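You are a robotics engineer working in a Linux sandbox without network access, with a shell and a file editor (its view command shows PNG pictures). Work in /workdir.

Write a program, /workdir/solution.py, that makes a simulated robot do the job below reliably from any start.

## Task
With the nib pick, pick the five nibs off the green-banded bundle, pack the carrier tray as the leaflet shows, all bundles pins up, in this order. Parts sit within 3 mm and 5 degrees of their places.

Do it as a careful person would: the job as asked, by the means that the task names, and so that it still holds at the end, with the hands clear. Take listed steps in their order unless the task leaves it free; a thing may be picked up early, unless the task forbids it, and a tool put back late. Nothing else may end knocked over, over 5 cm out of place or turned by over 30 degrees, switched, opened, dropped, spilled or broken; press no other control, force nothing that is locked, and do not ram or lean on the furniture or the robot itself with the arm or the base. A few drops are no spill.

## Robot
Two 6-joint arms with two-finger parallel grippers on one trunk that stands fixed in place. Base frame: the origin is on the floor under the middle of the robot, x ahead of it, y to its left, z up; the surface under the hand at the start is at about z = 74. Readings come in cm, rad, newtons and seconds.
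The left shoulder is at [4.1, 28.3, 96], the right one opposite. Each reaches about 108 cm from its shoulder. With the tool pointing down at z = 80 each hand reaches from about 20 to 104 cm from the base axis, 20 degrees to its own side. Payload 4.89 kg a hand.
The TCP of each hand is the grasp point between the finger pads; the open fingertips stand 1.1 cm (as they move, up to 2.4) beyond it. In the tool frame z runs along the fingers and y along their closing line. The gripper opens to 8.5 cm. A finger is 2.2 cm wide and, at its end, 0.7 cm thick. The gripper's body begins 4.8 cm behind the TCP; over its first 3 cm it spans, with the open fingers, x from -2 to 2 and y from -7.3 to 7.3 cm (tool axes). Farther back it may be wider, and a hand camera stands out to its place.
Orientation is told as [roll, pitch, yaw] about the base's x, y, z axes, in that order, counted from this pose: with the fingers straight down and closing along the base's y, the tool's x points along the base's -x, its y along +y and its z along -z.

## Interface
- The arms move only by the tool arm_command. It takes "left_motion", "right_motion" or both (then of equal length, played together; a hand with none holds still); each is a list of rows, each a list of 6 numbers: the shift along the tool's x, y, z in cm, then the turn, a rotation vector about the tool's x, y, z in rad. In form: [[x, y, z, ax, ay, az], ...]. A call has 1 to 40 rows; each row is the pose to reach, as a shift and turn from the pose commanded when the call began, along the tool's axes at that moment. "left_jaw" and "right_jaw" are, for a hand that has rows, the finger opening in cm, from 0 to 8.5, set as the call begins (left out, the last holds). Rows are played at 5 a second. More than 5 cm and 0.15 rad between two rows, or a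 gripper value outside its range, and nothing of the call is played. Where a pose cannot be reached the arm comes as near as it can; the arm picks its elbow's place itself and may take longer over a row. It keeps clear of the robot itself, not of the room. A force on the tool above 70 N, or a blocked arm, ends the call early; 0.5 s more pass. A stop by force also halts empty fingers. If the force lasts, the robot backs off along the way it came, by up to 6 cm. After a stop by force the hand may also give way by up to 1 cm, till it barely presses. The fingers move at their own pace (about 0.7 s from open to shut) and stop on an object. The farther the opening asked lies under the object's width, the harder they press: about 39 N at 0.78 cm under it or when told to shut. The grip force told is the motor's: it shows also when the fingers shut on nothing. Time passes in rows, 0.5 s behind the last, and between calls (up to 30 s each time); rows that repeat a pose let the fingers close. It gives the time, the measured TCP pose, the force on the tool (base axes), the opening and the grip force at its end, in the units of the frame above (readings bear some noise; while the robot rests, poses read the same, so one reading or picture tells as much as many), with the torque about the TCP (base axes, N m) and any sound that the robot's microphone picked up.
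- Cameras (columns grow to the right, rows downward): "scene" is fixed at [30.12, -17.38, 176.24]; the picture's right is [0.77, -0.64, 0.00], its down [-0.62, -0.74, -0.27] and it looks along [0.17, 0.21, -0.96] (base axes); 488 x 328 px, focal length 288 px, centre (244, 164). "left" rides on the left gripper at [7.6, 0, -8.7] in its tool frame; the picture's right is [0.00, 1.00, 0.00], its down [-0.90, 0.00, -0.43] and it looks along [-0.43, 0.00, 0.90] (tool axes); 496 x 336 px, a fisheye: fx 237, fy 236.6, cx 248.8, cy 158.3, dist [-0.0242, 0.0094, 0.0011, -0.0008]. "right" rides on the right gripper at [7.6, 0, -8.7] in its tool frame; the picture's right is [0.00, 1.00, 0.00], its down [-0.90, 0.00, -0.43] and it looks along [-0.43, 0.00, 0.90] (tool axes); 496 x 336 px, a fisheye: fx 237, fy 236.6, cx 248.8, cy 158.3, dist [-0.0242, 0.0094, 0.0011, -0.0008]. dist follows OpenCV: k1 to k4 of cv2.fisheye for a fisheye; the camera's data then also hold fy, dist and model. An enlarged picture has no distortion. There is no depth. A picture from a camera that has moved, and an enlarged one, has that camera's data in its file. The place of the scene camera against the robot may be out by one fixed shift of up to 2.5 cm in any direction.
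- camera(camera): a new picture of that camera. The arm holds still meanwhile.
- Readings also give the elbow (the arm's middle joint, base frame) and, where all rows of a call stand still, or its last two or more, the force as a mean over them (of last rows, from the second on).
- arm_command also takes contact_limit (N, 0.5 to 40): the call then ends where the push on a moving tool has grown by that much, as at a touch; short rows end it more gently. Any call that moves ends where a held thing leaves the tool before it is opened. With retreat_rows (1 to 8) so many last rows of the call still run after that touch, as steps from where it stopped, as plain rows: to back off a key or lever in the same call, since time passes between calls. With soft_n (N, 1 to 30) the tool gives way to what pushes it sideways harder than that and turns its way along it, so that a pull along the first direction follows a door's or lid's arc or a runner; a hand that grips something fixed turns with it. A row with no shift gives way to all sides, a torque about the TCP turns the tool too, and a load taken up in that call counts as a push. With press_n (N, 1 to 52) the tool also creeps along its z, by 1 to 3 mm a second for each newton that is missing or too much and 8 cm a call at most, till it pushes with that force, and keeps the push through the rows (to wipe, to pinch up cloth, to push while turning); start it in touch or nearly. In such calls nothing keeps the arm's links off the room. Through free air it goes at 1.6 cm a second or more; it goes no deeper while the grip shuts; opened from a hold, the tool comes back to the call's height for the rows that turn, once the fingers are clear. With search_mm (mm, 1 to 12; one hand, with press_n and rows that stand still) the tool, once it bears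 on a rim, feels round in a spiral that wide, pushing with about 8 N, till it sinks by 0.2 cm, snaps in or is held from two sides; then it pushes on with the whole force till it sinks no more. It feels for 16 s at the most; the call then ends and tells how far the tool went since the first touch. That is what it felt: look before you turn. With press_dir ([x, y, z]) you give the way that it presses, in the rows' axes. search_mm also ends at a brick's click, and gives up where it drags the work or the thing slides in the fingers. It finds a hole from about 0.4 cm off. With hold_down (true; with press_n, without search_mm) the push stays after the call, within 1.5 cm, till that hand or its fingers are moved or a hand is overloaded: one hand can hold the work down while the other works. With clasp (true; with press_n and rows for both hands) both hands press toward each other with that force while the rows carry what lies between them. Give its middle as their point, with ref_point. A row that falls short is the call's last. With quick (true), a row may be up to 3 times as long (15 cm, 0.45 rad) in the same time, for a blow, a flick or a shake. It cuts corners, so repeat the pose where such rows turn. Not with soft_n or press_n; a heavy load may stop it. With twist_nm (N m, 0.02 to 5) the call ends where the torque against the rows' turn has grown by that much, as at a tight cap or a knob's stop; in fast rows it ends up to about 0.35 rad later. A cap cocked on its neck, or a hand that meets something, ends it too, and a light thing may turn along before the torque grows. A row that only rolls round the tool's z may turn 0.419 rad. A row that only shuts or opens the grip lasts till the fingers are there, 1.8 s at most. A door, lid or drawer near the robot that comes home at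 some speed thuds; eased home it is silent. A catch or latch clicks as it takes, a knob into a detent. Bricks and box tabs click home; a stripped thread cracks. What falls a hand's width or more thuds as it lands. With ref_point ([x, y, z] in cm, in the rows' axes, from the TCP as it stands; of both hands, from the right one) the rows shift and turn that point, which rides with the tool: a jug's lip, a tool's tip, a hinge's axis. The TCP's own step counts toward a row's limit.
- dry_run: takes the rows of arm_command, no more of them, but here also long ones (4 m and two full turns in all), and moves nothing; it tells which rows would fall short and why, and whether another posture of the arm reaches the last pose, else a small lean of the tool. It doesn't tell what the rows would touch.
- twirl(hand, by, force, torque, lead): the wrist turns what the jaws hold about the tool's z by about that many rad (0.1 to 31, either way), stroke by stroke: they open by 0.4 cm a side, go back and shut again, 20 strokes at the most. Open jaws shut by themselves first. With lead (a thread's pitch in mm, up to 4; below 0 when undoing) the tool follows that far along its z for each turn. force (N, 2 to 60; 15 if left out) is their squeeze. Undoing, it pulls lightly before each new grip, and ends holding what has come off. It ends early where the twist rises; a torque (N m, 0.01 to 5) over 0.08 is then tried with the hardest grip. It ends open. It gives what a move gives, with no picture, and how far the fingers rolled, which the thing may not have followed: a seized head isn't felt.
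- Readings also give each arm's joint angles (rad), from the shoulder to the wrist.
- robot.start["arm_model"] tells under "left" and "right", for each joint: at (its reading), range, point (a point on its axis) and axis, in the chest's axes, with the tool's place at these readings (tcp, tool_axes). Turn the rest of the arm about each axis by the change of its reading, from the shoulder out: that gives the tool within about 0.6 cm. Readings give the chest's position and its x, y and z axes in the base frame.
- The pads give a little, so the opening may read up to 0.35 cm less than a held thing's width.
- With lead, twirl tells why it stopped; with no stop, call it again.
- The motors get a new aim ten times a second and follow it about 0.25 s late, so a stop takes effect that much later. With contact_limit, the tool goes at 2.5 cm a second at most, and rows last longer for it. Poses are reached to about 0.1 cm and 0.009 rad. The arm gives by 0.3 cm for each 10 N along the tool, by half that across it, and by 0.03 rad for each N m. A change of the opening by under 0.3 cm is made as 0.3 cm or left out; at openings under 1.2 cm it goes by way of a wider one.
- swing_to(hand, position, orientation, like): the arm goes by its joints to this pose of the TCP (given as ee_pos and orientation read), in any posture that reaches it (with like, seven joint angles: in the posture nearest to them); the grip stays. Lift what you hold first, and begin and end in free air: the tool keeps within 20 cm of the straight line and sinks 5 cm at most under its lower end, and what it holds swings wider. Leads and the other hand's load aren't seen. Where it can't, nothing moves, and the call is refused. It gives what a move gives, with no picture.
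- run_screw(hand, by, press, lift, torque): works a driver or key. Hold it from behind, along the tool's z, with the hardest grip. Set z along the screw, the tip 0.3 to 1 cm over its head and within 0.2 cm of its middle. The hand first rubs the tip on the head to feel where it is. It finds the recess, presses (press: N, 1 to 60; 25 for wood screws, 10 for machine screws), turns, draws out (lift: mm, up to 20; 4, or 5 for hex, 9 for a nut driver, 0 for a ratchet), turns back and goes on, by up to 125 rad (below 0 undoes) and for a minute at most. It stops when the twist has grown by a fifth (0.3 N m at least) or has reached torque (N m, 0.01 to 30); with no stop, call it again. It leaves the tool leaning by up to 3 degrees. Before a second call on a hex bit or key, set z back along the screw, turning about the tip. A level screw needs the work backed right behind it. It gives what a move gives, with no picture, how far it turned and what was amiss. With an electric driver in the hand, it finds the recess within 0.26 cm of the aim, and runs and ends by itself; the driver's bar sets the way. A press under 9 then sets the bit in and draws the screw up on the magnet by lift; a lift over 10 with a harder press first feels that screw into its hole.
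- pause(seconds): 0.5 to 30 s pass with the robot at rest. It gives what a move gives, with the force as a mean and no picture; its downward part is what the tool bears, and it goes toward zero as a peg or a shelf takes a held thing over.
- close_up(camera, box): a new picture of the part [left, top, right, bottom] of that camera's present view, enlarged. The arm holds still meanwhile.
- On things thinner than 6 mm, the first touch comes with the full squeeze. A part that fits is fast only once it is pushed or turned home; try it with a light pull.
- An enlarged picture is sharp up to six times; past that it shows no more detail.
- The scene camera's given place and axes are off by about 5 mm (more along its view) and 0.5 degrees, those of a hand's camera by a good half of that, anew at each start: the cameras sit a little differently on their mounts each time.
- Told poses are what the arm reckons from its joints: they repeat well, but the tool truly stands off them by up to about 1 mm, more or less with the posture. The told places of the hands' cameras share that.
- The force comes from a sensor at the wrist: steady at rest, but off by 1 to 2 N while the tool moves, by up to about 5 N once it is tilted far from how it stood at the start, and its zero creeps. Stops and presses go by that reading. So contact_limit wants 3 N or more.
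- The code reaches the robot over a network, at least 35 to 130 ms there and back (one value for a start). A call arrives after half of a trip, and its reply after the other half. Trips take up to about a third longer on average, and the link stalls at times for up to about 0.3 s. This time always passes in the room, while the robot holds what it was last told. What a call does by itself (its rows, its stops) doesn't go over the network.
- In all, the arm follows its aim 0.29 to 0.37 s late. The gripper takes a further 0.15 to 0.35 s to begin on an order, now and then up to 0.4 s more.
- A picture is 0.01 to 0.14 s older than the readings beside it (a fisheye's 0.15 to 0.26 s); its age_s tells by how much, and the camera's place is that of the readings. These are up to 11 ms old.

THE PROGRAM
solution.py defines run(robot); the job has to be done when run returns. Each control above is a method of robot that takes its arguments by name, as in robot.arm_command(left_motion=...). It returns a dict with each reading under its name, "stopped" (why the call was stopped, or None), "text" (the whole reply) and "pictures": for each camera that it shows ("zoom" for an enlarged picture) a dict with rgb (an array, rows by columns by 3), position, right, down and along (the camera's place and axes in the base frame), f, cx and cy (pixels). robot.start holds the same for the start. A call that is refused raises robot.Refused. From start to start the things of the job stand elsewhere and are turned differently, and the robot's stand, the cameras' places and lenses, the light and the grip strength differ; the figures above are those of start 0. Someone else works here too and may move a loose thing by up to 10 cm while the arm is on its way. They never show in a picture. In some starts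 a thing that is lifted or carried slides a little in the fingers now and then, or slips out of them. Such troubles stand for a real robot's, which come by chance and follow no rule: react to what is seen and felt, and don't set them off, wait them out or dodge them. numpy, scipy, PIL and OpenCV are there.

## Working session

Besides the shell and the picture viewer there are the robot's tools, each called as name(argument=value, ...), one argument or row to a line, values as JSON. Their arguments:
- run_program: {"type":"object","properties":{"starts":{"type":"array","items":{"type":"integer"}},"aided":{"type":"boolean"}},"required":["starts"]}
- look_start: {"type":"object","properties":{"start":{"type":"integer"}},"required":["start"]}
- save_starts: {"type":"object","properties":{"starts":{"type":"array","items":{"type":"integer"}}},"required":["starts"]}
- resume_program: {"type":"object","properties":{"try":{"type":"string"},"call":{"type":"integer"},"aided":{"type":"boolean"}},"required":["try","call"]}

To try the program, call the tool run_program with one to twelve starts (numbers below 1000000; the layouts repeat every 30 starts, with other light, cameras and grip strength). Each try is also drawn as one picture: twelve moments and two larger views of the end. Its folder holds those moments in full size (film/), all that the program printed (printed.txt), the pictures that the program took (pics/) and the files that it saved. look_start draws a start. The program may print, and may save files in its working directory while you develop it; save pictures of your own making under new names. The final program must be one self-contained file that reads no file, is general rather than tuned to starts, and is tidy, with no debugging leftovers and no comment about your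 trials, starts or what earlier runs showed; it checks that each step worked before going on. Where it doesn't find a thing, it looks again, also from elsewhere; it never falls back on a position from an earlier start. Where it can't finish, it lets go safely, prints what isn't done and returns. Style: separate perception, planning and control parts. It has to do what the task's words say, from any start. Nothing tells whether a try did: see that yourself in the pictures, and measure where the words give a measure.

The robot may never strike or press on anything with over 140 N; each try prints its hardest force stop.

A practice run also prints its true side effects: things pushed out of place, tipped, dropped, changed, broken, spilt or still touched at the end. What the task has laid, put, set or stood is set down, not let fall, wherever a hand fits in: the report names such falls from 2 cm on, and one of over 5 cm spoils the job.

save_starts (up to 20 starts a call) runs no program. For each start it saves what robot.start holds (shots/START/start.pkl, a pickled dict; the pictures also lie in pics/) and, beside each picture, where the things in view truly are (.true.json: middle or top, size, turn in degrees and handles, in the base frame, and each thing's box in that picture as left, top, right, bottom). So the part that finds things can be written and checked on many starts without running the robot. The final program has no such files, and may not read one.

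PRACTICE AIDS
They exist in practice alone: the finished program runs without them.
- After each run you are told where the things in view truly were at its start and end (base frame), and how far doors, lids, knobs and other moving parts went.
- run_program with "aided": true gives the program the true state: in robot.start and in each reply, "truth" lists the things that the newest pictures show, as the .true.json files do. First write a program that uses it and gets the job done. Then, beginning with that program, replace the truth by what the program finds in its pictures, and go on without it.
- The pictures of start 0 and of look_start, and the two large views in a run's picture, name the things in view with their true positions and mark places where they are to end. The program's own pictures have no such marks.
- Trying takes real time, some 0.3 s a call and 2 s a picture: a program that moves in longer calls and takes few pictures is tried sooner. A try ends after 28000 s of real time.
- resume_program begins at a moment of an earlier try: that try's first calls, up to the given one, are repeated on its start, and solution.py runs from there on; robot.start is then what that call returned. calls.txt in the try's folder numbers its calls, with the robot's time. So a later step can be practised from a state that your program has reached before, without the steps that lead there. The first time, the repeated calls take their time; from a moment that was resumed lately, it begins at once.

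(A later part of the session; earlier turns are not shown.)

```bash
cd /workdir && cat src/m_ctl.py src/c_view.py src/d_fit.py
```

```text
# ----------------------------------------------------------- control: a hand

class Hand:
    """One arm with its gripper and camera; takes poses in the base frame."""

    ROW_CM, ROW_RAD, ROWS = 4.5, 0.14, 40

    def __init__(self, robot, name):
        self.robot, self.name = robot, name
        start = robot.start
        self.arm = ArmModel(start["arm_model"][name], np.array(start["chest position"], float))
        self.correction = np.zeros(6)
        self.load, self.held = None, None  # the thing in the fingers, and its pose in the tool frame
        self.note(start)
        self.aim, self.jaw = self.pose, None
        self.lens = start["pictures"].get(name) or robot.camera(camera=name)["pictures"][name]
        self.mounts = [self.pose.inverse() @ camera_pose(self.lens)]

    def note(self, reply):
        get = lambda key: np.array(reply[f"{self.name}_{key}"], float)
        self.pose = Pose(get("ee_pos"), Rotation.from_euler("xyz", get("orientation")).as_matrix() @ TOOL_DOWN)
        self.joints = get("joint angles")[ArmModel.USED]
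        self.force, self.gap = get("force"), float(get("finger_gap"))
        self.reply = reply
        if self.load:
            self.load.pose = self.pose @ self.held

    def play(self, poses, jaw=None, touching=False, **options):
        """Goes through the poses, one per row; tells why it was stopped, or None."""
        poses = list(poses)
        while poses:
            rows = [self.aim.twist_to(pose) for pose in poses[:self.ROWS]]
            rows = list(itertools.takewhile(lambda row: np.linalg.norm(row[3:]) < 2.0, rows))
            orders = {f"{self.name}_motion": [row.tolist() for row in rows]}
            if jaw is not None and jaw != self.jaw:
                self.jaw = orders[f"{self.name}_jaw"] = float(jaw)
            reply = self.robot.arm_command(**orders, **options)
            self.note(reply)
            self.aim, poses = poses[len(rows) - 1], poses[len(rows):]
            miss = self.aim.twist_to(self.pose)
            astray = np.linalg.norm(miss[:3]) > 0.4 or np.linalg.norm(miss[3:]) > 0.03
            stopped = reply["stopped"] or ("fell short" if astray and not touching else None)
            log_reply(self, reply, stopped, miss)
            if stopped:
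                self.aim = self.pose
            self.check_load()
            if stopped:
                return stopped
        return None

    def check_load(self):
        if self.load and self.gap < min(0.6 * WIDTH[self.load.kind], WIDTH[self.load.kind] - 0.22):
            self.lose_load()

    def lose_load(self):
        thing, self.load = self.load, None
        raise Lost(thing, f"the {thing.kind} slipped out of the {self.name} hand")

    def line(self, goal, step=ROW_CM, start=None):
        start = start or self.aim
        twist = start.twist_to(goal)
        count = max(1, int(np.ceil(max(np.linalg.norm(twist[:3]) / step, np.linalg.norm(twist[3:]) / self.ROW_RAD))))
        return [start.blend(goal, (i + 1) / count) for i in range(count)]

    def follow(self, way, step=ROW_CM, rest=2, **options):
        poses = [self.aim]
        for goal in way:
            if np.abs(poses[-1].twist_to(goal)).max() > 1e-6:
                poses += self.line(goal, step, poses[-1])
        return self.play(poses[1:] + poses[-1:] * max(rest, len(poses) < 2), **options)

    def move(self, goal, **options):
        return self.follow([goal], **options)

    def shift(self, by, **options):
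        return self.move(self.arm.within(self.aim.shifted(by)), **options)

    def set_jaw(self, opening):
        return self.play([self.aim] * 5, jaw=opening, touching=True)

    def cloud(self):
        """Points all over the gripper and its load, in the tool frame."""
        own = gripper_cloud(round(self.gap, 1))
        return np.vstack([own, self.held(self.load.cloud())]) if self.load else own

    def mount(self):
        """The told place of the camera on the tool."""
        return Pose(np.mean([m.p for m in self.mounts], axis=0),
                    Rotation.from_matrix([m.R for m in self.mounts]).mean().as_matrix())

    def zoom(self, point, width):
        """An enlarged picture, about `width` cm wide, round a point."""
        lens = self.lens
        sight = (self.pose @ self.mount()).nudged(self.correction).local(point)
        aside = np.hypot(*sight[:2]) + 1e-9
        centre = np.array([lens["cx"], lens["cy"]]) + lens["f"] * sight[:2] / aside * np.arctan2(aside, sight[2])
        size = np.array(lens["rgb"].shape[1::-1])
        half = np.clip(lens["f"] * np.arctan(width / 2 / np.linalg.norm(sight)), 25, size.min() / 2)
        centre = np.clip(centre, half, size - half)
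        reply = self.robot.close_up(camera=self.name, box=np.r_[centre - half, centre + half].tolist())
        view = View(reply["pictures"]["zoom"], self.correction)
        self.mounts.append(self.pose.inverse() @ view.told)
        view.tool = view.told @ self.mount().inverse()
        slack = 0.1 if self.correction.any() else 0.6
        view.blocked = view.silhouette(map(view.tool, gripper_solids(self.gap)), view.focal * slack / 11)
        log_view(self, view)
        return view

    def panorama(self):
        return self.zoom(self.pose(CAMERA_AT + CAMERA_AXIS * 50), 200)


# ------------------------------------------------------ perception: pictures

class View:
    """An enlarged picture with the place of the camera that took it."""

    def __init__(self, picture, correction=np.zeros(6)):
        self.rgb = np.asarray(picture["rgb"]).astype(np.float32)
        self.told = camera_pose(picture)
        self.eye = self.told.nudged(correction)
        self.focal = float(picture["f"])
        self.centre = np.array([picture["cx"], picture["cy"]]) - 0.5
        self.size = np.array(self.rgb.shape[1::-1])
        self.blocked = np.zeros(self.rgb.shape[:2], bool)

    def seen_in(self, frame):
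        """The same picture, with its camera given in another frame."""
        view = copy.copy(self)
        view.eye = frame.inverse() @ self.eye
        return view

    def project(self, points, eye=None):
        q = (eye or self.eye).local(points)
        return self.centre + self.focal * q[..., :2] / np.maximum(q[..., 2:], 0.1)

    def rays(self, pixels):
        q = (np.asarray(pixels, float) - self.centre) / self.focal
        rays = np.concatenate([q, np.ones_like(q[..., :1])], axis=-1) @ self.eye.R.T
        return rays / np.linalg.norm(rays, axis=-1, keepdims=True)

    def on_plane(self, pixels, point, normal=UP):
        rays = self.rays(pixels)
        return self.eye.p + rays * ((np.asarray(point) - self.eye.p) @ normal / (rays @ normal))[..., None]

    def at_height(self, pixels, z):
        return self.on_plane(pixels, UP * z)

    def scale(self, point):
        """Pixels per cm at a point."""
        return self.focal / self.eye.local(point)[..., 2]

    def sample(self, pixels, image=None):
        image = self.rgb if image is None else image
        pixels = np.asarray(pixels, np.float32)
        flat = pixels.reshape(-1, 2)
        padded = np.vstack([flat, np.zeros((-len(flat) % 512 + 512, 2), np.float32)]).reshape(-1, 512, 2)
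        values = cv2.remap(image, padded, None, cv2.INTER_LINEAR, borderMode=cv2.BORDER_REPLICATE)
        return values.reshape((-1,) + image.shape[2:])[:len(flat)].reshape(pixels.shape[:-1] + image.shape[2:])

    def silhouette(self, solids, margin=0.0):
        """The pixels that the convex solids cover, grown by `margin` pixels."""
        mask = np.zeros(self.rgb.shape[:2], np.uint8)
        for solid in solids:
            corners = np.clip(self.project(solid), -20000, 20000).round().astype(np.int32)
            cv2.fillConvexPoly(mask, cv2.convexHull(corners), 1)
        if margin < 1 or not mask.any():
            return mask > 0
        return cv2.distanceTransform(1 - mask, cv2.DIST_L2, 3) <= margin

    def shows(self, pixels, hidden=None, border=3):
        """Which pixels lie in the picture and are hidden neither by the gripper nor by `hidden`."""
        inside = np.all((pixels >= border) & (pixels <= self.size - 1 - border), axis=-1)
        column, row = np.moveaxis(np.clip(pixels, 0, self.size - 1).round().astype(int), -1, 0)
        return inside & ~(self.blocked if hidden is None else self.blocked | hidden)[row, column]


def camera_pose(picture):
    axes = np.column_stack([picture["right"], picture["down"], picture["along"]])
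    return Pose(picture["position"], Rotation.from_matrix(axes).as_matrix())


def triangulate(views, pixels):
    """The point nearest to the sight lines through the given pixels."""
    A, b = np.zeros((3, 3)), np.zeros(3)
    for view, pixel in zip(views, pixels):
        ray = view.rays(pixel)
        across = np.eye(3) - np.outer(ray, ray)
        A, b = A + across, b + across @ view.eye.p
    return np.linalg.solve(A, b)


def blueness(rgb):
    return (rgb[..., 2] - np.maximum(rgb[..., 0], 0.6 * rgb[..., 1])) / (rgb[..., 2] + rgb[..., 0] + 20)


def blue_excess(rgb):
    return rgb[..., 2] - rgb[..., 0]


def paleness(rgb):
    return rgb[..., :2].mean(axis=-1)


def greyness(rgb):
    return rgb.min(axis=-1)


def warmth(rgb):
    return 250 * (rgb[..., 0] - rgb[..., 2]) / (rgb[..., 0] + rgb[..., 2] + 40)


# ------------------------------------------------ perception: outline fitting

def hull_of(pixels):
    return cv2.convexHull(pixels.astype(np.float32), returnPoints=False)[:, 0]


def hull_normals(corners):
    along = np.roll(corners, -1, axis=0) - corners
    normals = np.column_stack([along[:, 1], -along[:, 0]]) / np.maximum(np.linalg.norm(along, axis=1), 1e-9)[:, None]
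    return normals * np.sign(np.sum(normals * (corners - corners.mean(axis=0))))


def covered(view, pixels, solids, margin):
    """Which pixels lie within `margin` pixels of the picture of any of the convex solids."""
    hit = np.zeros(len(pixels), bool)
    for solid in solids:
        corners = view.project(solid)
        corners = corners[hull_of(corners)]
        normals = hull_normals(corners)
        hit |= (pixels @ normals.T - np.sum(corners * normals, axis=1)).max(axis=1) < margin
    return hit


def outline(view, pose, parts, spacing=5.0):
    """Points (in the thing's frame) on the outline of its convex parts, with outward normals in the picture."""
    points, normals = [], []
    for index, part in enumerate(parts):
        pixels = view.project(pose(part))
        order = hull_of(pixels)
        lengths = np.linalg.norm(np.roll(pixels[order], -1, axis=0) - pixels[order], axis=1)
        ends = np.cumsum(lengths)
        places = np.arange(spacing / 2, min(ends[-1], 6000), spacing)
        side = np.searchsorted(ends, places)
        share = (1 - (ends[side] - places) / lengths[side])[:, None]
        found = part[order[side]] * (1 - share) + part[np.roll(order, -1)[side]] * share
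        others = [pose(p) for i, p in enumerate(parts) if i != index]
        free = ~covered(view, view.project(pose(found)), others, 1.0)
        points.append(found[free])
        normals.append(hull_normals(pixels[order])[side][free])
    return np.vstack(points), np.vstack(normals)


def picture_normals(view, pose, points, outward):
    """Unit vectors in the picture along which the points move when they go `outward`."""
    normals = view.project(pose(points + 0.02 * np.asarray(outward))) - view.project(pose(points))
    return normals / (np.linalg.norm(normals, axis=1, keepdims=True) + 1e-9)


def profiles(view, image, pixels, normals, reach):
    """Values of `image` along each normal, in half-pixel steps, smoothed along the edge."""
    steps = np.arange(-reach - 3, reach + 3.1, 0.5)
    tangents = normals[:, ::-1] * [1, -1]
    lines = pixels[:, None] + steps[None, :, None] * normals[:, None]
    return steps, np.mean([view.sample(lines + k * tangents[:, None], image) for k in (-2, -1, 0, 1, 2)], axis=0)


def pick_peaks(steps, response, reach, least, share):
    """Per row, the place of the last peak that is at least `least` and `share` of the highest."""
    before, here, after = response[:, :-2], response[:, 1:-1], response[:, 2:]
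    peaks = (here > before) & (here >= after) & (here > least) & (np.abs(steps[1:-1]) <= reach)
    peaks &= here >= share * np.where(peaks, here, 0).max(axis=1, keepdims=True)
    index = peaks.shape[1] - 1 - np.argmax(peaks[:, ::-1], axis=1)
    a, b, c = (v[np.arange(len(index)), index] for v in (before, here, after))
    return steps[index + 1] + 0.25 * (a - c) / np.minimum(a - 2 * b + c, -1e-6), peaks.any(axis=1)


class Edges:
    """Where a picture shows the edges that belong to given points of a model."""

    def __init__(self, view, pose, points, normals, image, reach, least, hidden=None, share=0.35, ridge=0.0, either=False):
        pixels = view.project(pose(points))
        usable = view.shows(pixels, hidden) & view.shows(pixels + normals * (2 + reach / 2), hidden)
        self.view, self.tried = view, int(usable.sum())
        self.points, self.normals, self.pixels = points[usable], normals[usable], pixels[usable]
        if self.tried:
            steps, values = profiles(view, image, self.pixels, self.normals, reach + 2 * ridge)
            if ridge:
                response = ndimage.gaussian_filter1d(values, 2 * ridge, axis=1, order=2, mode="nearest") * -(2 * ridge) ** 2
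            else:
                response = ndimage.gaussian_filter1d(values, 2.0, axis=1, order=1, mode="nearest") * -5
            offsets, found = pick_peaks(steps, np.abs(response) if either else response, reach, least, share)
            self.pixels = (self.pixels + offsets[:, None] * self.normals)[found]
            self.points, self.normals = self.points[found], self.normals[found]

    def misses(self, pose, eye=None):
        return np.sum((self.view.project(pose(self.points), eye) - self.pixels) * self.normals, axis=1)


def fit_pose(pose, measure, freedoms, reaches, slack=1.0):
    """Moves a pose till its model lies on the edges that `measure(pose, reach)` finds.

    `freedoms` are rows of shift and turn in the thing's own axes, each scaled to what is plausible.
    Gives the pose and the share of the model's points that found their edge.
    """
    freedoms = np.asarray(freedoms, float)
    for reach in reaches:
        edges = measure(pose, reach)
        if sum(len(e.points) for e in edges) < 12:
            return pose, 0.0
        misses = lambda x: np.concatenate([e.misses(pose.nudged(x @ freedoms)) for e in edges] + [0.3 * x])
        result = least_squares(misses, np.zeros(len(freedoms)), loss="cauchy", f_scale=slack * max(0.5, reach / 5))
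        pose = pose.nudged(result.x @ freedoms)
    good = np.sum(np.abs(result.fun[:-len(freedoms)]) < 1.2 * slack)
    return pose, float(good / max(sum(e.tried for e in edges), 30))


def free(x=0.0, y=0.0, z=0.0, roll=0.0, pitch=0.0, yaw=0.0):
    scales = np.diag([x, y, z, roll, pitch, yaw])
    return scales[scales.any(axis=1)]
```

```bash
cd /workdir && cat src/e_blue.py src/f_bundle.py
```

```text
# ------------------------------------------------- perception: tray and bins

class TopMap:
    """Pictures projected onto a level plane."""

    def __init__(self, views, z, centre, half, step):
        self.z, self.step = z, step
        self.corner = np.asarray(centre[:2]) - half
        counts = (2 * np.broadcast_to(half, 2) / step).astype(int)
        self.points = self.point(np.moveaxis(np.indices(counts), 0, -1))
        self.rgb = np.zeros((*counts, 3), np.float32)
        steepness = np.zeros(counts)
        for view in views:
            pixels = view.project(self.points)
            sight = view.eye.p - self.points
            steep = sight[..., 2] / np.linalg.norm(sight, axis=-1) * view.shows(pixels)
            better = steep > steepness
            self.rgb[better], steepness[better] = view.sample(pixels)[better], steep[better]
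        self.seen = steepness > 0

    def point(self, cell):
        flat = self.corner + np.asarray(cell) * self.step
        return np.concatenate([flat, np.full_like(flat[..., :1], self.z)], axis=-1)

    def stencil(self, radius, yaw):
        """Coordinates of a square patch of cells, along and across a direction."""
        count = int(radius / self.step)
        x, y = (np.indices((2 * count + 1,) * 2) - count) * self.step
        return x * np.cos(yaw) + y * np.sin(yaw), y * np.cos(yaw) - x * np.sin(yaw)

    def mean_under(self, values, stencil, least_seen=0.5):
        """For each cell, the mean of the seen values under a stencil centred there; NaN if too little is seen."""
        kernel = (stencil / stencil.sum()).astype(np.float32)
        total, seen = (cv2.filter2D(np.float32(v), -1, kernel, borderType=cv2.BORDER_CONSTANT)
                       for v in (values * self.seen, self.seen))
        return np.where(seen > least_seen, total / np.maximum(seen, 1e-3), np.nan)

    def best_places(self, scores, yaws, least, spacing, count):
        """The best-scoring places, as level poses with their scores, from one score map per yaw."""
        scores = np.nan_to_num(np.array(scores), nan=-9.0)
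        best, places = scores.max(axis=0), []
        while len(places) < count and best.max() > least:
            cell = np.unravel_index(best.argmax(), best.shape)
            yaw = yaws[scores[:, cell[0], cell[1]].argmax()]
            places.append((Pose(self.points[cell], about_z(yaw)), float(best[cell])))
            best[np.linalg.norm(self.points - self.points[cell], axis=-1) < spacing] = -9.0
        return places


class Strip:
    """A top map turned so that its columns run along a direction, for quick means along lines."""

    def __init__(self, top, yaw):
        self.size, self.step = top.seen.shape[::-1], top.step
        self.spin = cv2.getRotationMatrix2D(tuple((np.array(self.size) - 1) / 2), -np.degrees(yaw), 1.0)

    def take(self, values):
        return cv2.warpAffine(np.float32(values), self.spin, self.size, borderMode=cv2.BORDER_REPLICATE)

    def give(self, values):
        return cv2.warpAffine(values, self.spin, self.size, flags=cv2.INTER_LINEAR | cv2.WARP_INVERSE_MAP, borderValue=-9)

    def cells(self, length):
        return int(round(length / self.step))

    def aside(self, values, offset):
        return np.roll(values, -self.cells(offset), axis=1)

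    def mean(self, values, start, end, width=0.0):
        box_size = (self.cells(width) | 1, self.cells(end - start) | 1)
        return np.roll(cv2.blur(values, box_size), -self.cells((start + end) / 2), axis=0)


def blue_frames(top, half, period, count):
    """Places where a blue rectangular rim of the given half sizes has no blue round it."""
    blue = blueness(top.rgb) > 0.25
    yaws, scores = np.arange(0, period, np.radians(6)), []
    for yaw in yaws:
        along, across = top.stencil(np.hypot(*half) + 4, yaw)
        beyond = np.maximum(np.abs(along) - half[0], np.abs(across) - half[1])
        scores.append(top.mean_under(blue, (beyond > -1.5) & (beyond < -0.2))
                      - top.mean_under(blue, (beyond > 0.5) & (beyond < 2.2), 0.4))
    return top.best_places(scores, yaws, 0.4, 6.0, count)


def bins_and_tray(views, centre, half):
    """Rough poses of the bins, and of the tray or None."""
    bins = [pose for pose, score in blue_frames(TopMap(views, TABLE + BIN_RIM, centre, half, 0.4), BIN_HALF, np.pi, 2) if score > 0.7]
    trays = [pose for pose, score in blue_frames(TopMap(views, TABLE + TRAY_LEDGE, centre, half, 0.4), (8.1, 8.1), np.pi / 2, 8)
             if score > 0.55 and all(apart(pose.p, other.p) > 15 for other in bins)]
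    for pose in bins + trays:
        pose.p[2] = TABLE
    return bins, trays[0] if trays else None


def pale_map(view, centre, half):
    """A top map of the table, and where it is clearly paler than the table."""
    top = TopMap([view], TABLE + 0.5, centre, half, 0.3)
    grey, neutral = greyness(top.rgb), top.seen & (blueness(top.rgb) < 0.2)
    return top, neutral & (grey > 1.45 * np.percentile(grey[neutral], 35))


def backdrop_foot(views, centre, half):
    """Where wide pale things, such as the leaflet, begin behind the work: arrays of y and of x."""
    tops, pales = zip(*(pale_map(view, centre, half) for view in views))
    top, pale = tops[0], np.any(pales, axis=0)
    top.seen = np.any([each.seen for each in tops], axis=0)
    patch = np.ones((int(7 / top.step) | 1, int(27 / top.step) | 1), np.uint8)
    wide = pale & (cv2.dilate(np.uint8(top.mean_under(pale, patch) > 0.72), patch) > 0)
    foot = np.where(wide, top.points[..., 0], 500.0).min(axis=0)
    return top.points[0, :, 1], ndimage.minimum_filter1d(ndimage.median_filter(foot, 21), 11)


def pale_spots(top, pale):
    """Pale patches, each as a level pose with its half length and width."""
    labels, count = ndimage.label(ndimage.binary_dilation(pale, iterations=4))
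    spots = []
    for label in range(1, count + 1):
        cells = np.argwhere(pale & (labels == label)).astype(np.float32)
        if len(cells) * top.step ** 2 > 2.5:
            middle, size, angle = cv2.minAreaRect(cells)
            spots.append((Pose(top.point(middle) - UP * 0.5, about_z(np.radians(angle))), np.array(size) * top.step / 2))
    return spots


def blue_edges(view, pose, parts, reach, hidden=None):
    return Edges(view, pose, *outline(view, pose, parts), blue_excess(view.rgb), reach, 14, hidden)


def fit_blue(view, pose, parts, freedoms, doubt, hidden=None):
    """Fits the outline of a blue thing that is known within `doubt` cm."""
    widest = doubt * view.scale(pose.p)
    reaches = [r for r in (40, 24, 14, 8) if r < 1.5 * widest] + [5, 3]
    return fit_pose(pose, lambda p, reach: [blue_edges(view, p, parts, reach, hidden)], freedoms, reaches)


def calibrate(views, tray, correction):
    """How a hand camera truly sits, and the tray's pose, from several views of the tray."""
    loose = free(x=1, y=1, z=1, yaw=0.1)
    spread = np.array([0.4, 0.4, 0.5, 0.008, 0.008, 0.008])
    for reach in (6, 3):
        edges = []
        for view in views:
            view.eye = view.told.nudged(correction)
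            own, _ = fit_blue(view, tray, TRAY_PARTS, free(1, 1, 1, 0.02, 0.02, 0.1), 1.2 if reach > 3 else 0.3)
            edges.append(blue_edges(view, own, TRAY_PARTS, 3))
        def misses(x):
            pose = tray.nudged(x[6:] @ loose)
            return np.concatenate([e.misses(pose, e.view.told.nudged(x[:6] * spread)) for e in edges] + [x[:6]])
        result = least_squares(misses, np.r_[correction / spread, np.zeros(4)], loss="soft_l1", f_scale=0.5)
        correction, tray = result.x[:6] * spread, tray.nudged(result.x[6:] @ loose)
    errors = [np.median(np.abs(e.misses(tray, e.view.told.nudged(correction)))) / e.view.scale(tray.p)
              if len(e.points) > 30 else np.inf for e in edges]
    return correction, tray, np.array(errors)


# ------------------------------------------------------- perception: bundles

# A bundle's frame has its origin on the cap end and z toward the pins.

def band_pixels(rgb, green):
    red, verdant, blue = np.moveaxis(rgb, -1, 0)
    if green:
        return verdant - np.maximum(red, blue) > 12 + 0.1 * verdant
    return (red - blue > 15 + 0.33 * red) & (verdant > 0.55 * red) & (verdant < red)


def wedge_stencil(top, yaw):
    along, across = top.stencil(2.0, yaw)
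    radius, angle = np.hypot(along, across), np.abs(wrap(np.arctan2(across, along), FIFTH))
    seam = radius * np.sin(FIFTH / 2 - angle)
    return np.float32(np.clip(np.minimum(seam - 0.1, 1.92 - radius) / 0.12, 0, 1)), np.float32(radius < 2.0)


def standing_bundles(view, centre, half, floor):
    """Bundles that show their five pale wedges from above. `floor(point)` is the height that they stand at."""
    top = TopMap([view], floor(centre) + CORE, centre, half + 2.0, 0.1)
    image = np.float32(paleness(top.rgb))
    yaws, scores = np.arange(0, FIFTH - 0.01, np.radians(6)), []
    for yaw in yaws:
        wedges, disc = wedge_stencil(top, yaw)
        mean = lambda values, stencil: top.mean_under(values, stencil, 0.6)
        bright, level = mean(image, wedges), mean(image, disc)
        inner = disc * (np.hypot(*top.stencil(2.0, 0.0)) < 1.5)
        seams = (bright - mean(image, inner * (1 - wedges))) / (bright + 20)
        spread = np.sqrt(np.maximum(mean(image ** 2, wedges) - bright ** 2, 0)) / (bright + 20)
        scores.append(np.minimum(seams, (bright - level) / (bright + 20) * 3) - spread)
    found = []
    for pose, _ in top.best_places(scores, yaws, 0.05, 3.0, 9):
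        pose.p = view.at_height(view.project(pose.p), floor(pose.p) + CORE) - UP * CORE
        pose, share = fit_wedges(view, pose, free(x=0.3, y=0.3, yaw=0.1), 0.25)
        if share > 0.45:
            found.append(pose)
    return found


def wedge_edges(view, pose, reach, hidden=None):
    points, normals = map(np.vstack, zip(*(outline(view, pose, [wedge], 3.0) for wedge in WEDGES)))
    return Edges(view, pose, points, normals, paleness(view.rgb), reach, 5, hidden, share=1.0)


def fit_wedges(view, pose, freedoms, doubt, hidden=None):
    scale = view.scale(pose([0, 0, CORE]))
    reaches = [max(2.0, scale * r) for r in (doubt, 0.15, 0.1, 0.1)]
    return fit_pose(pose, lambda p, reach: [wedge_edges(view, p, reach, hidden)], freedoms, reaches, max(0.6, scale / 30))


def lying_pose(view, pixels, floor):
    """The pose of a lying bundle from the pixels of its band, with either end as the pin end."""
    level = view.at_height(pixels, floor + 2.0)
    rays, points = view.rays(pixels), level
    for _ in range(4):
        flat = points[:, :2] - points[:, :2].mean(axis=0)
        across = np.r_[np.linalg.eigh(flat.T @ flat)[1][:, 1], 0]
        along = np.cross(across, UP)
        slant = rays - np.outer(rays @ along, along)
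        low, high = np.percentile(level @ across, [1, 99])
        aside = (level @ across - (low + high) / 2) / np.linalg.norm(slant, axis=1)
        miss, ahead = aside * slant[:, 2], aside * (slant @ across)
        depth = (np.sqrt(np.maximum(2.1 ** 2 - miss ** 2, 0)) + ahead) / np.linalg.norm(slant, axis=1)
        points = level - rays * depth[:, None]
    middle = across * (low + high) / 2 + along * np.median(points @ along) + UP * (floor + 2.0)
    return Pose(middle - along * BAND, np.column_stack([UP, np.cross(along, UP), along])), high - low


def flipped(pose):
    return pose @ Pose([0, 0, 2 * BAND], HALF_TURN)


def skin(view, pose, low, high, radius=2.0, spread=0.6):
    """Colours on the side of a bundle that faces the camera, between two distances from the cap end."""
    facing = bearing(pose.local(view.eye.p))
    points = np.array([heading(facing + a) * radius + UP * z
                       for z in np.linspace(low, high, 5) for a in np.linspace(-spread, spread, 15)])
    pixels = view.project(pose(points))
    return view.sample(pixels)[view.shows(pixels)]


def cap_likeness(view, pose):
    """How much the end at the origin looks like the opaque, bluish cap."""
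    tip, cap, core = skin(view, pose, 0.08, 0.25), skin(view, pose, 0.42, 0.7), skin(view, pose, 1.1, 2.3)
    if min(len(tip), len(cap), len(core)) < 20:
        return None
    level = np.median(paleness(core)) + 1
    tint = (np.median(blue_excess(cap)) - np.median(blue_excess(core))) / level
    return min(tint, 0.1) + 0.1 * min(np.median(paleness(tip)) / level, 1.0)


def body_edges(view, pose, reach):
    points, normals = outline(view, pose, [cylinder(2.0, 0, RIM)], 3.0)
    useful = points[:, 2] < CORE - 0.4
    return Edges(view, pose, points[useful], normals[useful], paleness(view.rgb), reach, 8, share=0.6)


def lying_bundles(view, floor, green):
    """Bundles whose band runs over them as they lie."""
    band = band_pixels(view.rgb, green) & ~view.blocked
    labels, count = ndimage.label(ndimage.binary_dilation(band, iterations=2))
    found = []
    for label in range(1, count + 1):
        pixels = np.argwhere(band & (labels == label))[:, ::-1]
        if len(pixels) < 15:
            continue
        pose, width = lying_pose(view, pixels, floor(view.at_height(pixels.mean(axis=0), TABLE + 3.5)))
        ends = [cap_likeness(view, p) for p in (pose, flipped(pose))]
        if not 3.2 < width < 5.0 or None in ends:
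            continue
        pose = pose if ends[0] > ends[1] else flipped(pose)
        scale = view.scale(pose.p)
        pose, share = fit_pose(pose, lambda p, reach: [body_edges(view, p, reach)], free(y=0.4, z=0.4, roll=0.15),
                               [max(2.0, scale * r) for r in (0.6, 0.35, 0.25)], max(0.8, scale / 9))
        sides = [np.median(paleness(skin(view, pose, *zone)) if len(skin(view, pose, *zone)) else 0) for zone in ((1, 2.4), (3.5, 5))]
        if share > 0.5 and min(sides) > 0.75 * max(sides):
            found.append(pose)
    return found


def band_contradicts(view, pose, green):
    colours = skin(view, pose, BAND - 0.3, BAND + 0.3, spread=1.0)
    return band_pixels(colours, not green).sum() > max(3, band_pixels(colours, green).sum())


def bundles(view, centre, half, floor, green):
    standing = [pose for pose in standing_bundles(view, centre, half, floor) if not band_contradicts(view, pose, green)]
    return standing + [pose for pose in lying_bundles(view, floor, green)
                       if all(apart(pose([0, 0, BAND]), other.p) > 3.0 for other in standing)]


# ---------------------------------------------- perception: cap end and nibs
# The cap's frame has z pointing out of the bundle and x through one nib.

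def seam_edges(view, cap, reach):
    radii, angles = np.arange(0.45, 1.85, 0.05), (np.arange(5) + 0.5) * FIFTH
    points = np.vstack([np.outer(radii, heading(a)) for a in angles])
    aside = np.repeat([heading(a + np.pi / 2) for a in angles], len(radii), axis=0)
    scale = view.scale(cap.p)
    return Edges(view, cap, points, picture_normals(view, cap, points, aside), -view.rgb.mean(axis=-1),
                 reach * scale / 100, 1.2, share=1.0, ridge=0.055 * scale)


def seam_star(view, guess, doubt):
    """Where the five dark seams between the caps meet, in the plane of a guess."""
    top = TopMap([view.seen_in(guess)], 0.0, (0, 0), doubt + 2.1, 0.04)
    level = np.log(top.rgb.mean(axis=-1) + 10)
    lines = []
    for yaw in np.radians(np.arange(0, 360, 3.0)):
        strip = Strip(top, yaw)
        turned = cv2.blur(strip.take(level), (3, 3))
        groove = np.minimum(strip.aside(turned, -0.14), strip.aside(turned, 0.14)) - turned
        lines.append(strip.give(strip.mean(np.clip(groove, -0.03, 0.08), 0.4, 1.8)))
    stars = np.sort(np.reshape(lines, (5, 24) + level.shape), axis=0)[1:].mean(axis=0)
    places = top.best_places(stars, np.radians(np.arange(0, 72, 3.0)) + FIFTH / 2, 0.012, 1.0, 1)
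    return guess @ places[0][0] if places else None


def find_cap(views, guess, doubt):
    """The pose of a cap end that faces the camera, from views taken side by side; None if it is not there."""
    stars = [seam_star(view, guess, doubt) for view in views]
    if any(star is None for star in stars):
        return None
    cap = Pose(triangulate(views, [view.project(star.p) for view, star in zip(views, stars)]), stars[0].R)
    cap, share = fit_pose(cap, lambda p, reach: [seam_edges(view, p, reach) for view in views],
                          free(0.2, 0.2, 0.3, 0.01, 0.01, 0.1), [12, 8, 6], 2.0)
    fifths = round(bearing(guess.R.T @ cap.R[:, 0]) / FIFTH)
    return cap @ Pose(R=about_z(-fifths * FIFTH)) if share > 0.55 else None


def nib_relief(view, nib):
    """How strongly the picture is shaded where a nib would be, in grey levels."""
    scale = view.scale(nib)
    grey = cv2.GaussianBlur(view.rgb.mean(axis=-1), (0, 0), 0.03 * scale)
    offsets = np.vstack([ring(r, 0)[:, :2] for r in (0.04, 0.08, 0.12, 0.16)])
    values = view.sample(view.project(nib) + offsets * scale, grey)
    plane = np.column_stack([offsets, np.ones(len(offsets))])
    return float(np.std(values - plane @ np.linalg.lstsq(plane, values, rcond=None)[0]))
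```

```bash
cd /workdir && cat src/g_divider.py src/h_pick.py; cat tmp/t3.py; cat tmp/e3.py tmp/e4.py
```

```text
# ------------------------------------------------------ perception: dividers

# A divider's frame is in its middle, with x along it and z toward the mouths of its slots.

def crest_scores(top, level, yaw):
    """Per cell, how much it looks like the middle of a divider's upper edge: thin, even, pale, and of that length."""
    strip = Strip(top, yaw)
    level = strip.take(level)
    one, other = (level - strip.aside(level, side * 0.4) for side in (-1, 1))
    proud = np.clip(np.maximum(one, other), 0, 0.3)
    thin = np.minimum(np.minimum(np.abs(one), np.abs(other)), 0.1) * (proud > 0.04)
    sections = [strip.mean(level, x - 0.5, x + 0.5) for x in (-6.6, -5.2, -3.8, -1.2, 0, 1.2, 3.8, 5.2, 6.6)]
    ends = [sections[0] - strip.mean(level, -8.5, -7.9), sections[-1] - strip.mean(level, 7.9, 8.5),
            strip.mean(proud, -7.1, -6.1), strip.mean(proud, 6.1, 7.1)]
    uneven = np.mean(np.abs(np.diff(sections, axis=0)), axis=0)
    return strip.give(strip.mean(thin, -7.2, 7.2) + np.minimum(np.min(ends, axis=0), 0.25) / 2 - uneven)


def crest_of(divider):
    """The frame in the middle of a standing divider's upper edge, z up."""
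    return divider @ Pose(R=np.eye(3) if upright(divider) else HALF_TURN) @ Pose(UP * DIVIDER_HEIGHT / 2)


def crest_sides(view, crest, reach):
    along = np.arange(-7.1, 7.2, 0.2)
    points = np.array([[x, side * DIVIDER_THICK / 2, 0] for side in (-1, 1) for x in along if abs(abs(x) - SLOT) > 0.5])
    normals = picture_normals(view, crest, points, np.sign(points) * [0, 1, 0])
    return Edges(view, crest, points, normals, greyness(view.rgb), reach, 3, share=1.0, either=True)


def crest_ends(view, crest, reach):
    """The edges at both ends: the top of the chamfer, or its foot where that shows."""
    eye, points = crest.local(view.eye.p), []
    for side in (-1, 1):
        foot = abs(eye[1]) < 1.0 and DIVIDER_HALF - side * eye[0] < 0.35 * eye[2]
        points += [[side * (DIVIDER_HALF - 0.2 * (not foot)), y, -0.4 * foot] for y in np.linspace(-0.04, 0.04, 8)]
    points = np.array(points)
    normals = picture_normals(view, crest, points, np.sign(points) * [1, 0, 0])
    return Edges(view, crest, points, normals, greyness(view.rgb), reach, 6, share=0.45)


def fit_crest(view, crest, freedoms):
    """Fits a divider's upper edge, given by a frame in the middle of that edge."""
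    scale = view.scale(crest.p)
    measure = lambda p, reach: [crest_sides(view, p, max(2.0, 0.13 * scale)), crest_ends(view, p, reach)]
    return fit_pose(crest, measure, freedoms, [max(2.0, r * scale) for r in (0.8, 0.5, 0.3, 0.2)], max(1.0, scale / 20))


def notch_depth(view, crest):
    """How clearly the upper edge is broken where the slots would open."""
    depths = []
    for slot in (-SLOT, SLOT):
        along = np.arange(-0.9, 0.91, 0.06)
        pixels = view.project(crest(np.outer(slot + along, [1, 0, 0])))
        if view.shows(pixels).all():
            level = np.log(view.sample(pixels, greyness(view.rgb)) + 10)
            outer = np.abs(along) > 0.58
            depths.append(np.abs(level - np.polyval(np.polyfit(along[outer], level[outer], 1), along))[~outer].max())
    return depths


def standing_dividers(view, centre, half, yaws=np.radians(np.arange(0, 180, 1.5))):
    """Dividers that stand on edge, on the table or in the rack."""
    top = TopMap([view], TABLE + RACK_FLOOR / 2 + DIVIDER_HEIGHT, centre, half + 9.0, 0.1)
    level = np.log(greyness(top.rgb) + 10)
    dividers = []
    for crest, _ in top.best_places([crest_scores(top, level, yaw) for yaw in yaws], yaws, 0.125, 0.6, 14):
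        close = view.eye.p[2] < crest.p[2] + 22
        crest, share = fit_crest(view, crest, free(x=0.3, y=0.3, z=0.3 * close, yaw=0.03))
        depths = notch_depth(view, crest)
        twin = any(np.all(np.abs(other.local(crest.p)[:2]) < (12, 1.6)) for other in dividers)
        if share > 0.65 and depths and not twin:
            way_up = np.eye(3) if np.mean(depths) > 0.12 else HALF_TURN
            dividers.append(crest @ Pose(-UP * DIVIDER_HEIGHT / 2, way_up))
    return dividers


def flat_dividers(view, centre, half):
    """Dividers that lie flat on the table."""
    top = TopMap([view], TABLE + DIVIDER_THICK, centre, half + 9.0, 0.1)
    level = np.log(greyness(top.rgb) + 10)
    yaws, scores = np.radians(np.arange(0, 360, 2.0)), []
    for yaw in yaws:
        strip = Strip(top, yaw)
        turned = strip.take(level)
        patch = lambda x, length, y, width: strip.aside(strip.mean(turned, x - length / 2, x + length / 2, width), y)
        face = np.min([patch(x, 3.0, y, 1.2) for x in (-5.2, 0, 5.2) for y in (-1, 1)], axis=0)
        dark = [patch(x, 0.2, 1.0, 1.2) for x in (-SLOT, SLOT)] + [patch(x, 0.4, 0, 3.0) for x in (-8.0, 8.0)]
        bridges = np.minimum(*(patch(x, 0.2, -0.9, 1.2) for x in (-SLOT, SLOT)))
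        sides = sum(patch(0, 12, y * 1.7, 0.2) - patch(0, 12, y * 2.1, 0.2) for y in (-1, 1))
        scores.append(strip.give(np.minimum(np.minimum(face, bridges) - np.max(dark, axis=0), sides / 2)))
    dividers = []
    for pose, _ in top.best_places(scores, yaws, 0.15, 3.0, 4):
        face = [box(DIVIDER_HALF, DIVIDER_HEIGHT / 2, 0, 0)]
        measure = lambda p, reach: [Edges(view, p, *outline(view, p, face), greyness(view.rgb), reach, 8, share=1.0)]
        pose, share = fit_pose(pose, measure, free(x=0.3, y=0.3, yaw=0.03), [5, 3], 1.5)
        if share > 0.6:
            dividers.append(pose @ Pose(-UP * DIVIDER_THICK / 2, turn([-np.pi / 2, 0, 0])))
    return dividers


# ------------------------------------------------- perception: pick and hood

def pick_edges(view, pose, reach):
    tape = outline(view, pose, [PICK_TAPE], 2.0)
    points, normals = outline(view, pose, [PICK_CONE], 2.0)
    bare = points[:, 0] > 4.6
    return [Edges(view, pose, *tape, warmth(view.rgb), reach, 5, share=1.0),
            Edges(view, pose, points[bare], normals[bare], greyness(view.rgb), reach, 4, share=1.0)]


def fit_pick(view, pose, freedoms, doubt=0.6):
    scale = view.scale(pose.p)
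    return fit_pose(pose, lambda p, reach: pick_edges(view, p, reach), freedoms,
                    [max(2.0, r * scale) for r in (doubt, 0.3, 0.2, 0.1)], max(1.0, scale / 20))


def picks(view, centre, half):
    """The nib pick, as a frame in its middle with x toward the needle: a warm shaft between a black and a white end."""
    top = TopMap([view], TABLE + 1.4, centre, half + 8.0, 0.1)
    warm, level = warmth(top.rgb), np.log(greyness(top.rgb) + 10)
    yaws, scores = np.radians(np.arange(0, 360, 3.0)), []
    for yaw in yaws:
        strip = Strip(top, yaw)
        tint, grey = strip.take(np.clip(warm, -15, 45)), strip.take(level)
        shaft = [strip.mean(tint, x - 1.3, x + 1.3, 0.5) for x in (-3.1, -0.3, 2.5)]
        proud = np.min([part - np.maximum(strip.aside(part, -1.1), strip.aside(part, 1.1)) for part in shaft], axis=0)
        ends = strip.mean(grey, 4.4, 5.1, 0.3) - strip.mean(grey, -6.15, -5.6, 0.3)
        scores.append(strip.give(np.minimum(proud / 20, ends) + 0.2 * ends))
    found = []
    for pose, _ in top.best_places(scores, yaws, 0.6, 6.0, 2):
        close = view.eye.p[2] < pose.p[2] + 30
        height = fit_pick(view, pose, free(x=0.4, y=0.4, z=1.0, yaw=0.05))[0].p[2] - TABLE if close else PICK_REST
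        pose.p = view.at_height(view.project(pose.p), TABLE + (PICK_REST if height > 1.1 else PICK_RADIUS))
        pose, share = fit_pick(view, pose, free(x=0.4, y=0.4, yaw=0.05))
        if share > 0.55:
            found.append(pose)
    return found


def hood_edges(view, pose, reach, hidden=None):
    """The edges of the clear hood's roof: it is a little brighter than what shows beside it."""
    along = np.arange(-7.6, 7.7, 0.25)
    points = np.vstack([np.column_stack([along * 0 + HOOD_HALF, along, along * 0 + HOOD_ROOF]) @ about_z(k * np.pi / 2).T
                        for k in range(4)])
    outward = np.repeat([heading(k * np.pi / 2) for k in range(4)], len(along), axis=0)
    return Edges(view, pose, points, picture_normals(view, pose, points, outward), view.rgb.mean(axis=-1), reach, 2.5, hidden, share=1.0)


def knobs(view, centre, half, base=TABLE):
    """Places of small round blue patches with no blue near them."""
    top = TopMap([view], base + KNOB_TOP - 0.6, centre, half + 4.5, 0.2)
    blue, radius = blueness(top.rgb) > 0.25, np.hypot(*top.stencil(4.5, 0.0))
    score = top.mean_under(blue, radius < 1.0) - 2 * top.mean_under(blue, (radius > 2.4) & (radius < 4.4))
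    return [pose.shifted(UP * (base - top.z)) for pose, _ in top.best_places([score], [0.0], 0.7, 5.0, 3)]


def hoods(view, centre, half):
    """The dust hood, as a frame under its middle: a blue knob in the middle of a faint square."""
    found = []
    for pose in knobs(view, centre, half):
        pose, share = fit_blue(view, pose, KNOB_PARTS, free(x=0.5, y=0.5), 0.7)
        if share > 0.35:
            pose, share = fit_hood(view, pose @ Pose(R=about_z(hood_yaw(view, pose))), free(x=0.3, y=0.3, yaw=0.03))
            if share > 0.5:
                found.append(pose)
    return found


def hood_yaw(view, pose):
    grey, yaws, scores = view.rgb.mean(axis=-1), np.radians(np.arange(0, 90, 1.0)), []
    inner, outer = (np.array([[HOOD_HALF + step, y, HOOD_ROOF] for y in np.arange(-7.5, 7.6, 0.5)]) for step in (-0.3, 0.3))
    for yaw in np.r_[yaws, yaws + np.pi / 2, yaws + np.pi, yaws - np.pi / 2]:
        a, b = (view.project((pose @ Pose(R=about_z(yaw)))(line)) for line in (inner, outer))
        scores.append(np.mean(np.clip(view.sample(a, grey) - view.sample(b, grey), -5, 8) * view.shows(a) * view.shows(b)))
    return yaws[np.reshape(scores, (4, -1)).sum(axis=0).argmax()]


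def fit_hood(view, pose, freedoms, hidden=None):
    scale = view.scale(pose.p)
    return fit_pose(pose, lambda p, reach: [hood_edges(view, p, reach, hidden)], freedoms,
                    [max(2.0, r * scale) for r in (0.45, 0.3, 0.15)], max(1.0, scale / 14))


def trays(view, centre, half):
    top = TopMap([view], TABLE + TRAY_LEDGE, centre, half + 14.0, 0.3)
    found = []
    for pose, score in blue_frames(top, (8.1, 8.1), np.pi / 2, 4):
        pose, share = fit_blue(view, pose.shifted(-UP * TRAY_LEDGE), TRAY_PARTS, free(x=1, y=1, yaw=0.1), 1.2)
        if score > 0.55 and share > 0.55:
            found.append(pose)
    return found


def detect(kind, view, centre, half, floor):
    """Poses of the things of a kind that a view shows within about `half` cm of a point."""
    if kind in BUNDLES:
        poses = bundles(view, centre, half, floor, kind == "green bundle")
    elif kind == "divider":
        poses = standing_dividers(view, centre, half) + flat_dividers(view, centre, half)
    else:
        poses = {"pick": picks, "hood": hoods, "tray": trays}[kind](view, centre, half)
    return poses
# offline planning check on the true layouts
import sys,time,json; sys.path.insert(0,'tmp')
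from lib import *
def true_bench(s):
    seen={}
    for f in glob.glob(f'shots/{s}/pics/*.true.json'):
        J=json.load(open(f))
        for t in (J if isinstance(J,list) else J['things']): seen[(t['name'],tuple(t['centre']))]=t
    b=Bench(); T=list(seen.values()); pk=np.array([t for t in T if t['name']=='nib pick'][0]['centre'])
    for t in T:
        c=np.array(t['centre']); a=np.radians(t['yaw']); n=t['name']
        if 'bundle' in n:
            h=heading(a); b.add('green bundle' if 'green' in n else 'bundle', Pose(c-UP*3.39,about_z(a)) if t['tilt']==0 else Pose(c-h*3.39,np.column_stack([UP,np.cross(h,UP),h])))
        elif 'divider' in n: b.add('divider',Pose(c,about_z(a)@turn([np.radians(t['tilt']),0,0])))
        elif 'pick' in n: b.add('pick',Pose(c,about_z(np.pi/2))); b.add('rest',Pose([*c[:2],74],about_z(np.pi/2)))
        else: b.add('tray' if 'tray' in n else 'hood',Pose([*c[:2],74],about_z(a)))
    for sg in (1,-1):
        C=np.array([t.middle for t in b.all('bundle') if (t.middle[1]-pk[1])*sg>0]); m=C.mean(0); d=C[C[:,1]>m[1]].mean(0)-m
        b.add('bin',Pose([*m[:2],74],about_z(bearing(d)-np.pi/2)))
    b.add('rack',Pose([pk[0]+24,pk[1]+30.2,74]),[slab(6.5,7.3,0,1.6)])
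    ys=np.arange(-70,70,.3); b.backdrop=(ys,np.where((ys>pk[1]-15)&(ys<pk[1]+27),pk[0]+38,500.)); b.front=pk[0]-6
    return b,pk
if __name__=='__main__':
  A=models(0); print(A['left'].stretch)
  for s in range(30):
    t0=time.time(); b,pk=true_bench(s); tray=b.one('tray'); g=b.one('green bundle'); o=[]
    o.append(len(workable_grasps(A['left'],b,g,leaning_grasps))); o.append(len(workable_grasps(A['right'],b,b.one('pick'),pick_grasps)))
    sl=tray_slack(A,b,tray.pose); mv=''
    if sl<0:
        goal=next(tray_moves(A,b,[g]),None); mv=None if goal is None else ((goal.p-tray.pose.p)[:2].tolist(),round(np.degrees(wrap(goal.yaw-tray.pose.yaw))),[len(workable_grasps(A[h],b,tray,wall_grasps)) for h in HANDS])
    dv=[]
    for d in b.all('divider'):
        G=[] if lying(d.pose) else workable_grasps(A['left'],b,d,divider_grasps); dv.append(round(float(np.degrees(np.arccos(-G[0].R[2,2])))) if G else None)
    bn=[len(workable_grasps(A['left' if t.middle[1]>pk[1] else 'right'],b,t,top_grasps if upright(t.pose) else leaning_grasps)) for t in b.all('bundle')]
    G=workable_grasps(A['right'],b,b.one('hood'),knob_grasps)
    print(s,o,round(sl,1),mv,dv,bn,round(float(np.degrees(np.arccos(-G[0].R[2,2])))) if G else None,round(time.time()-t0,1))
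def run(robot):
    L,R=hands0(robot)
    v=R.zoom(np.array([50,0,90.]),6)
    tipw=v.on_plane([242,389.6],R.pose([4.316,0.043,6.093]),R.pose.R@unit([1,0,-1])); tip=R.pose.local(tipw); print(tip)
    N=np.array([49.981,-0.167,88.915]); n=np.array([0,-.966,.259]); e=np.array([1.,0,0]); u=np.cross(n,e); B=np.column_stack([e,u,n])
    A=R.aim.R; f0=np.array([-1.15,1.35,.4])
    def go(p,rest=3): 
        R.play(R.line(Pose(p-A@tip,A),0.5)+[Pose(p-A@tip,A)]*rest,touching=True)
        f=(np.array(R.reply['left_force'])-f0)@B
        print((p-N)@B,(R.pose(tip)-N)@B, f,[l for l in R.reply['text'].split('\n') if not l.startswith(('left_','right_','chest','t:','right j'))])
        return f
    go(N-e*.33+n*.5)
    for d in np.arange(0,-.5,-.05): 
        if go(N-e*.33+n*d)[2]<-1.0: break
    keep(R.zoom(N,3),'s1')
    for i,s in enumerate((-.25,-.15,-.05,.05,.15,.25,.35)):
        go(N+e*s+n*d); keep(R.zoom(N,3),f't{i}')
    go(N+e*s+n*.5); go(N+n*2+[0,0,-1]);  keep(R.zoom(np.array([50,0,90.]),6),'u')
def park(h): h.fly(Pose([42,46*SIDE[h.name],108],tool_axes(0)))
def vantage(hand,target,distance,yaw=0.0,pitch=0.0,lean=0.0,roll=0.0):
    out=bearing(np.asarray(target)-hand.model.points[0])
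    for extra in np.arange(0,0.9,0.1):
        axes=turn(heading(out+np.pi/2)*-extra)@turn(heading(yaw)*lean)@tool_axes(yaw,pitch)@about_z(roll)
        for d in np.arange(distance,distance+16,2.0):
            pose=viewpoint(target,d,axes); pose=pose.shifted(axes@[-0.903,0,-0.43]*d*0.12)
            if pose.p[2]>88 and pose(CAMERA_AT)[2]>90: break
        if hand.model.ease(pose)>0.1: return pose
def run(robot):
    L,R=H=[Hand(robot,h) for h in HANDS]
    T={}
    for t in robot.start['truth']: T.setdefault(t['name'],[]).append(np.array(t['centre']))
    pickle.dump(robot.start['truth'],open('truth.pkl','wb'))
    tray=T['carrier tray'][0]; pk=T['nib pick'][0]; B=np.array(T['picked tube bundle'])
    spots={'left':dict(bin=B[B[:,1]>pk[1]].mean(0),green=T['green-banded bundle'][0],rack=np.mean(T['slotted divider'],0)),'right':dict(bin=B[B[:,1]<pk[1]].mean(0),pick=pk,hood=T['dust hood'][0])}
    for h in H:
        for i,x in enumerate((56,78)):
            h.fly(Pose([x,22*SIDE[h.name],114],tool_axes(0)))
            keep(h.zoom(h.pose(CAMERA_AT+CAMERA_AXIS*50),200),f'{h.name}_sv{i}')
            for n,p in spots[h.name].items():
                if (n in('rack','hood'))==(i==1): keep(h.zoom(p,30),f'{h.name}_far_{n}')
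        park(h)
    for h in H:
        az=bearing(tray-h.model.points[0])
        for i,k in enumerate([dict(),dict(roll=1.5),dict(roll=-1.5),dict(lean=.5),dict(lean=-.5)]):
            p=vantage(h,tray,29,yaw=az,**k)
            if p is None: print('no view',h.name,i); continue
            h.fly(p); keep(h.zoom(tray,28),f'{h.name}_cal{i}')
        for n,p in spots[h.name].items():
            h.fly(vantage(h,p,28 if n in('bin','hood','rack') else 24,pitch=-0.15)); keep(h.zoom(p,28 if n in('bin','hood','rack') else 20),f'{h.name}_near_{n}')
        park(h)
```

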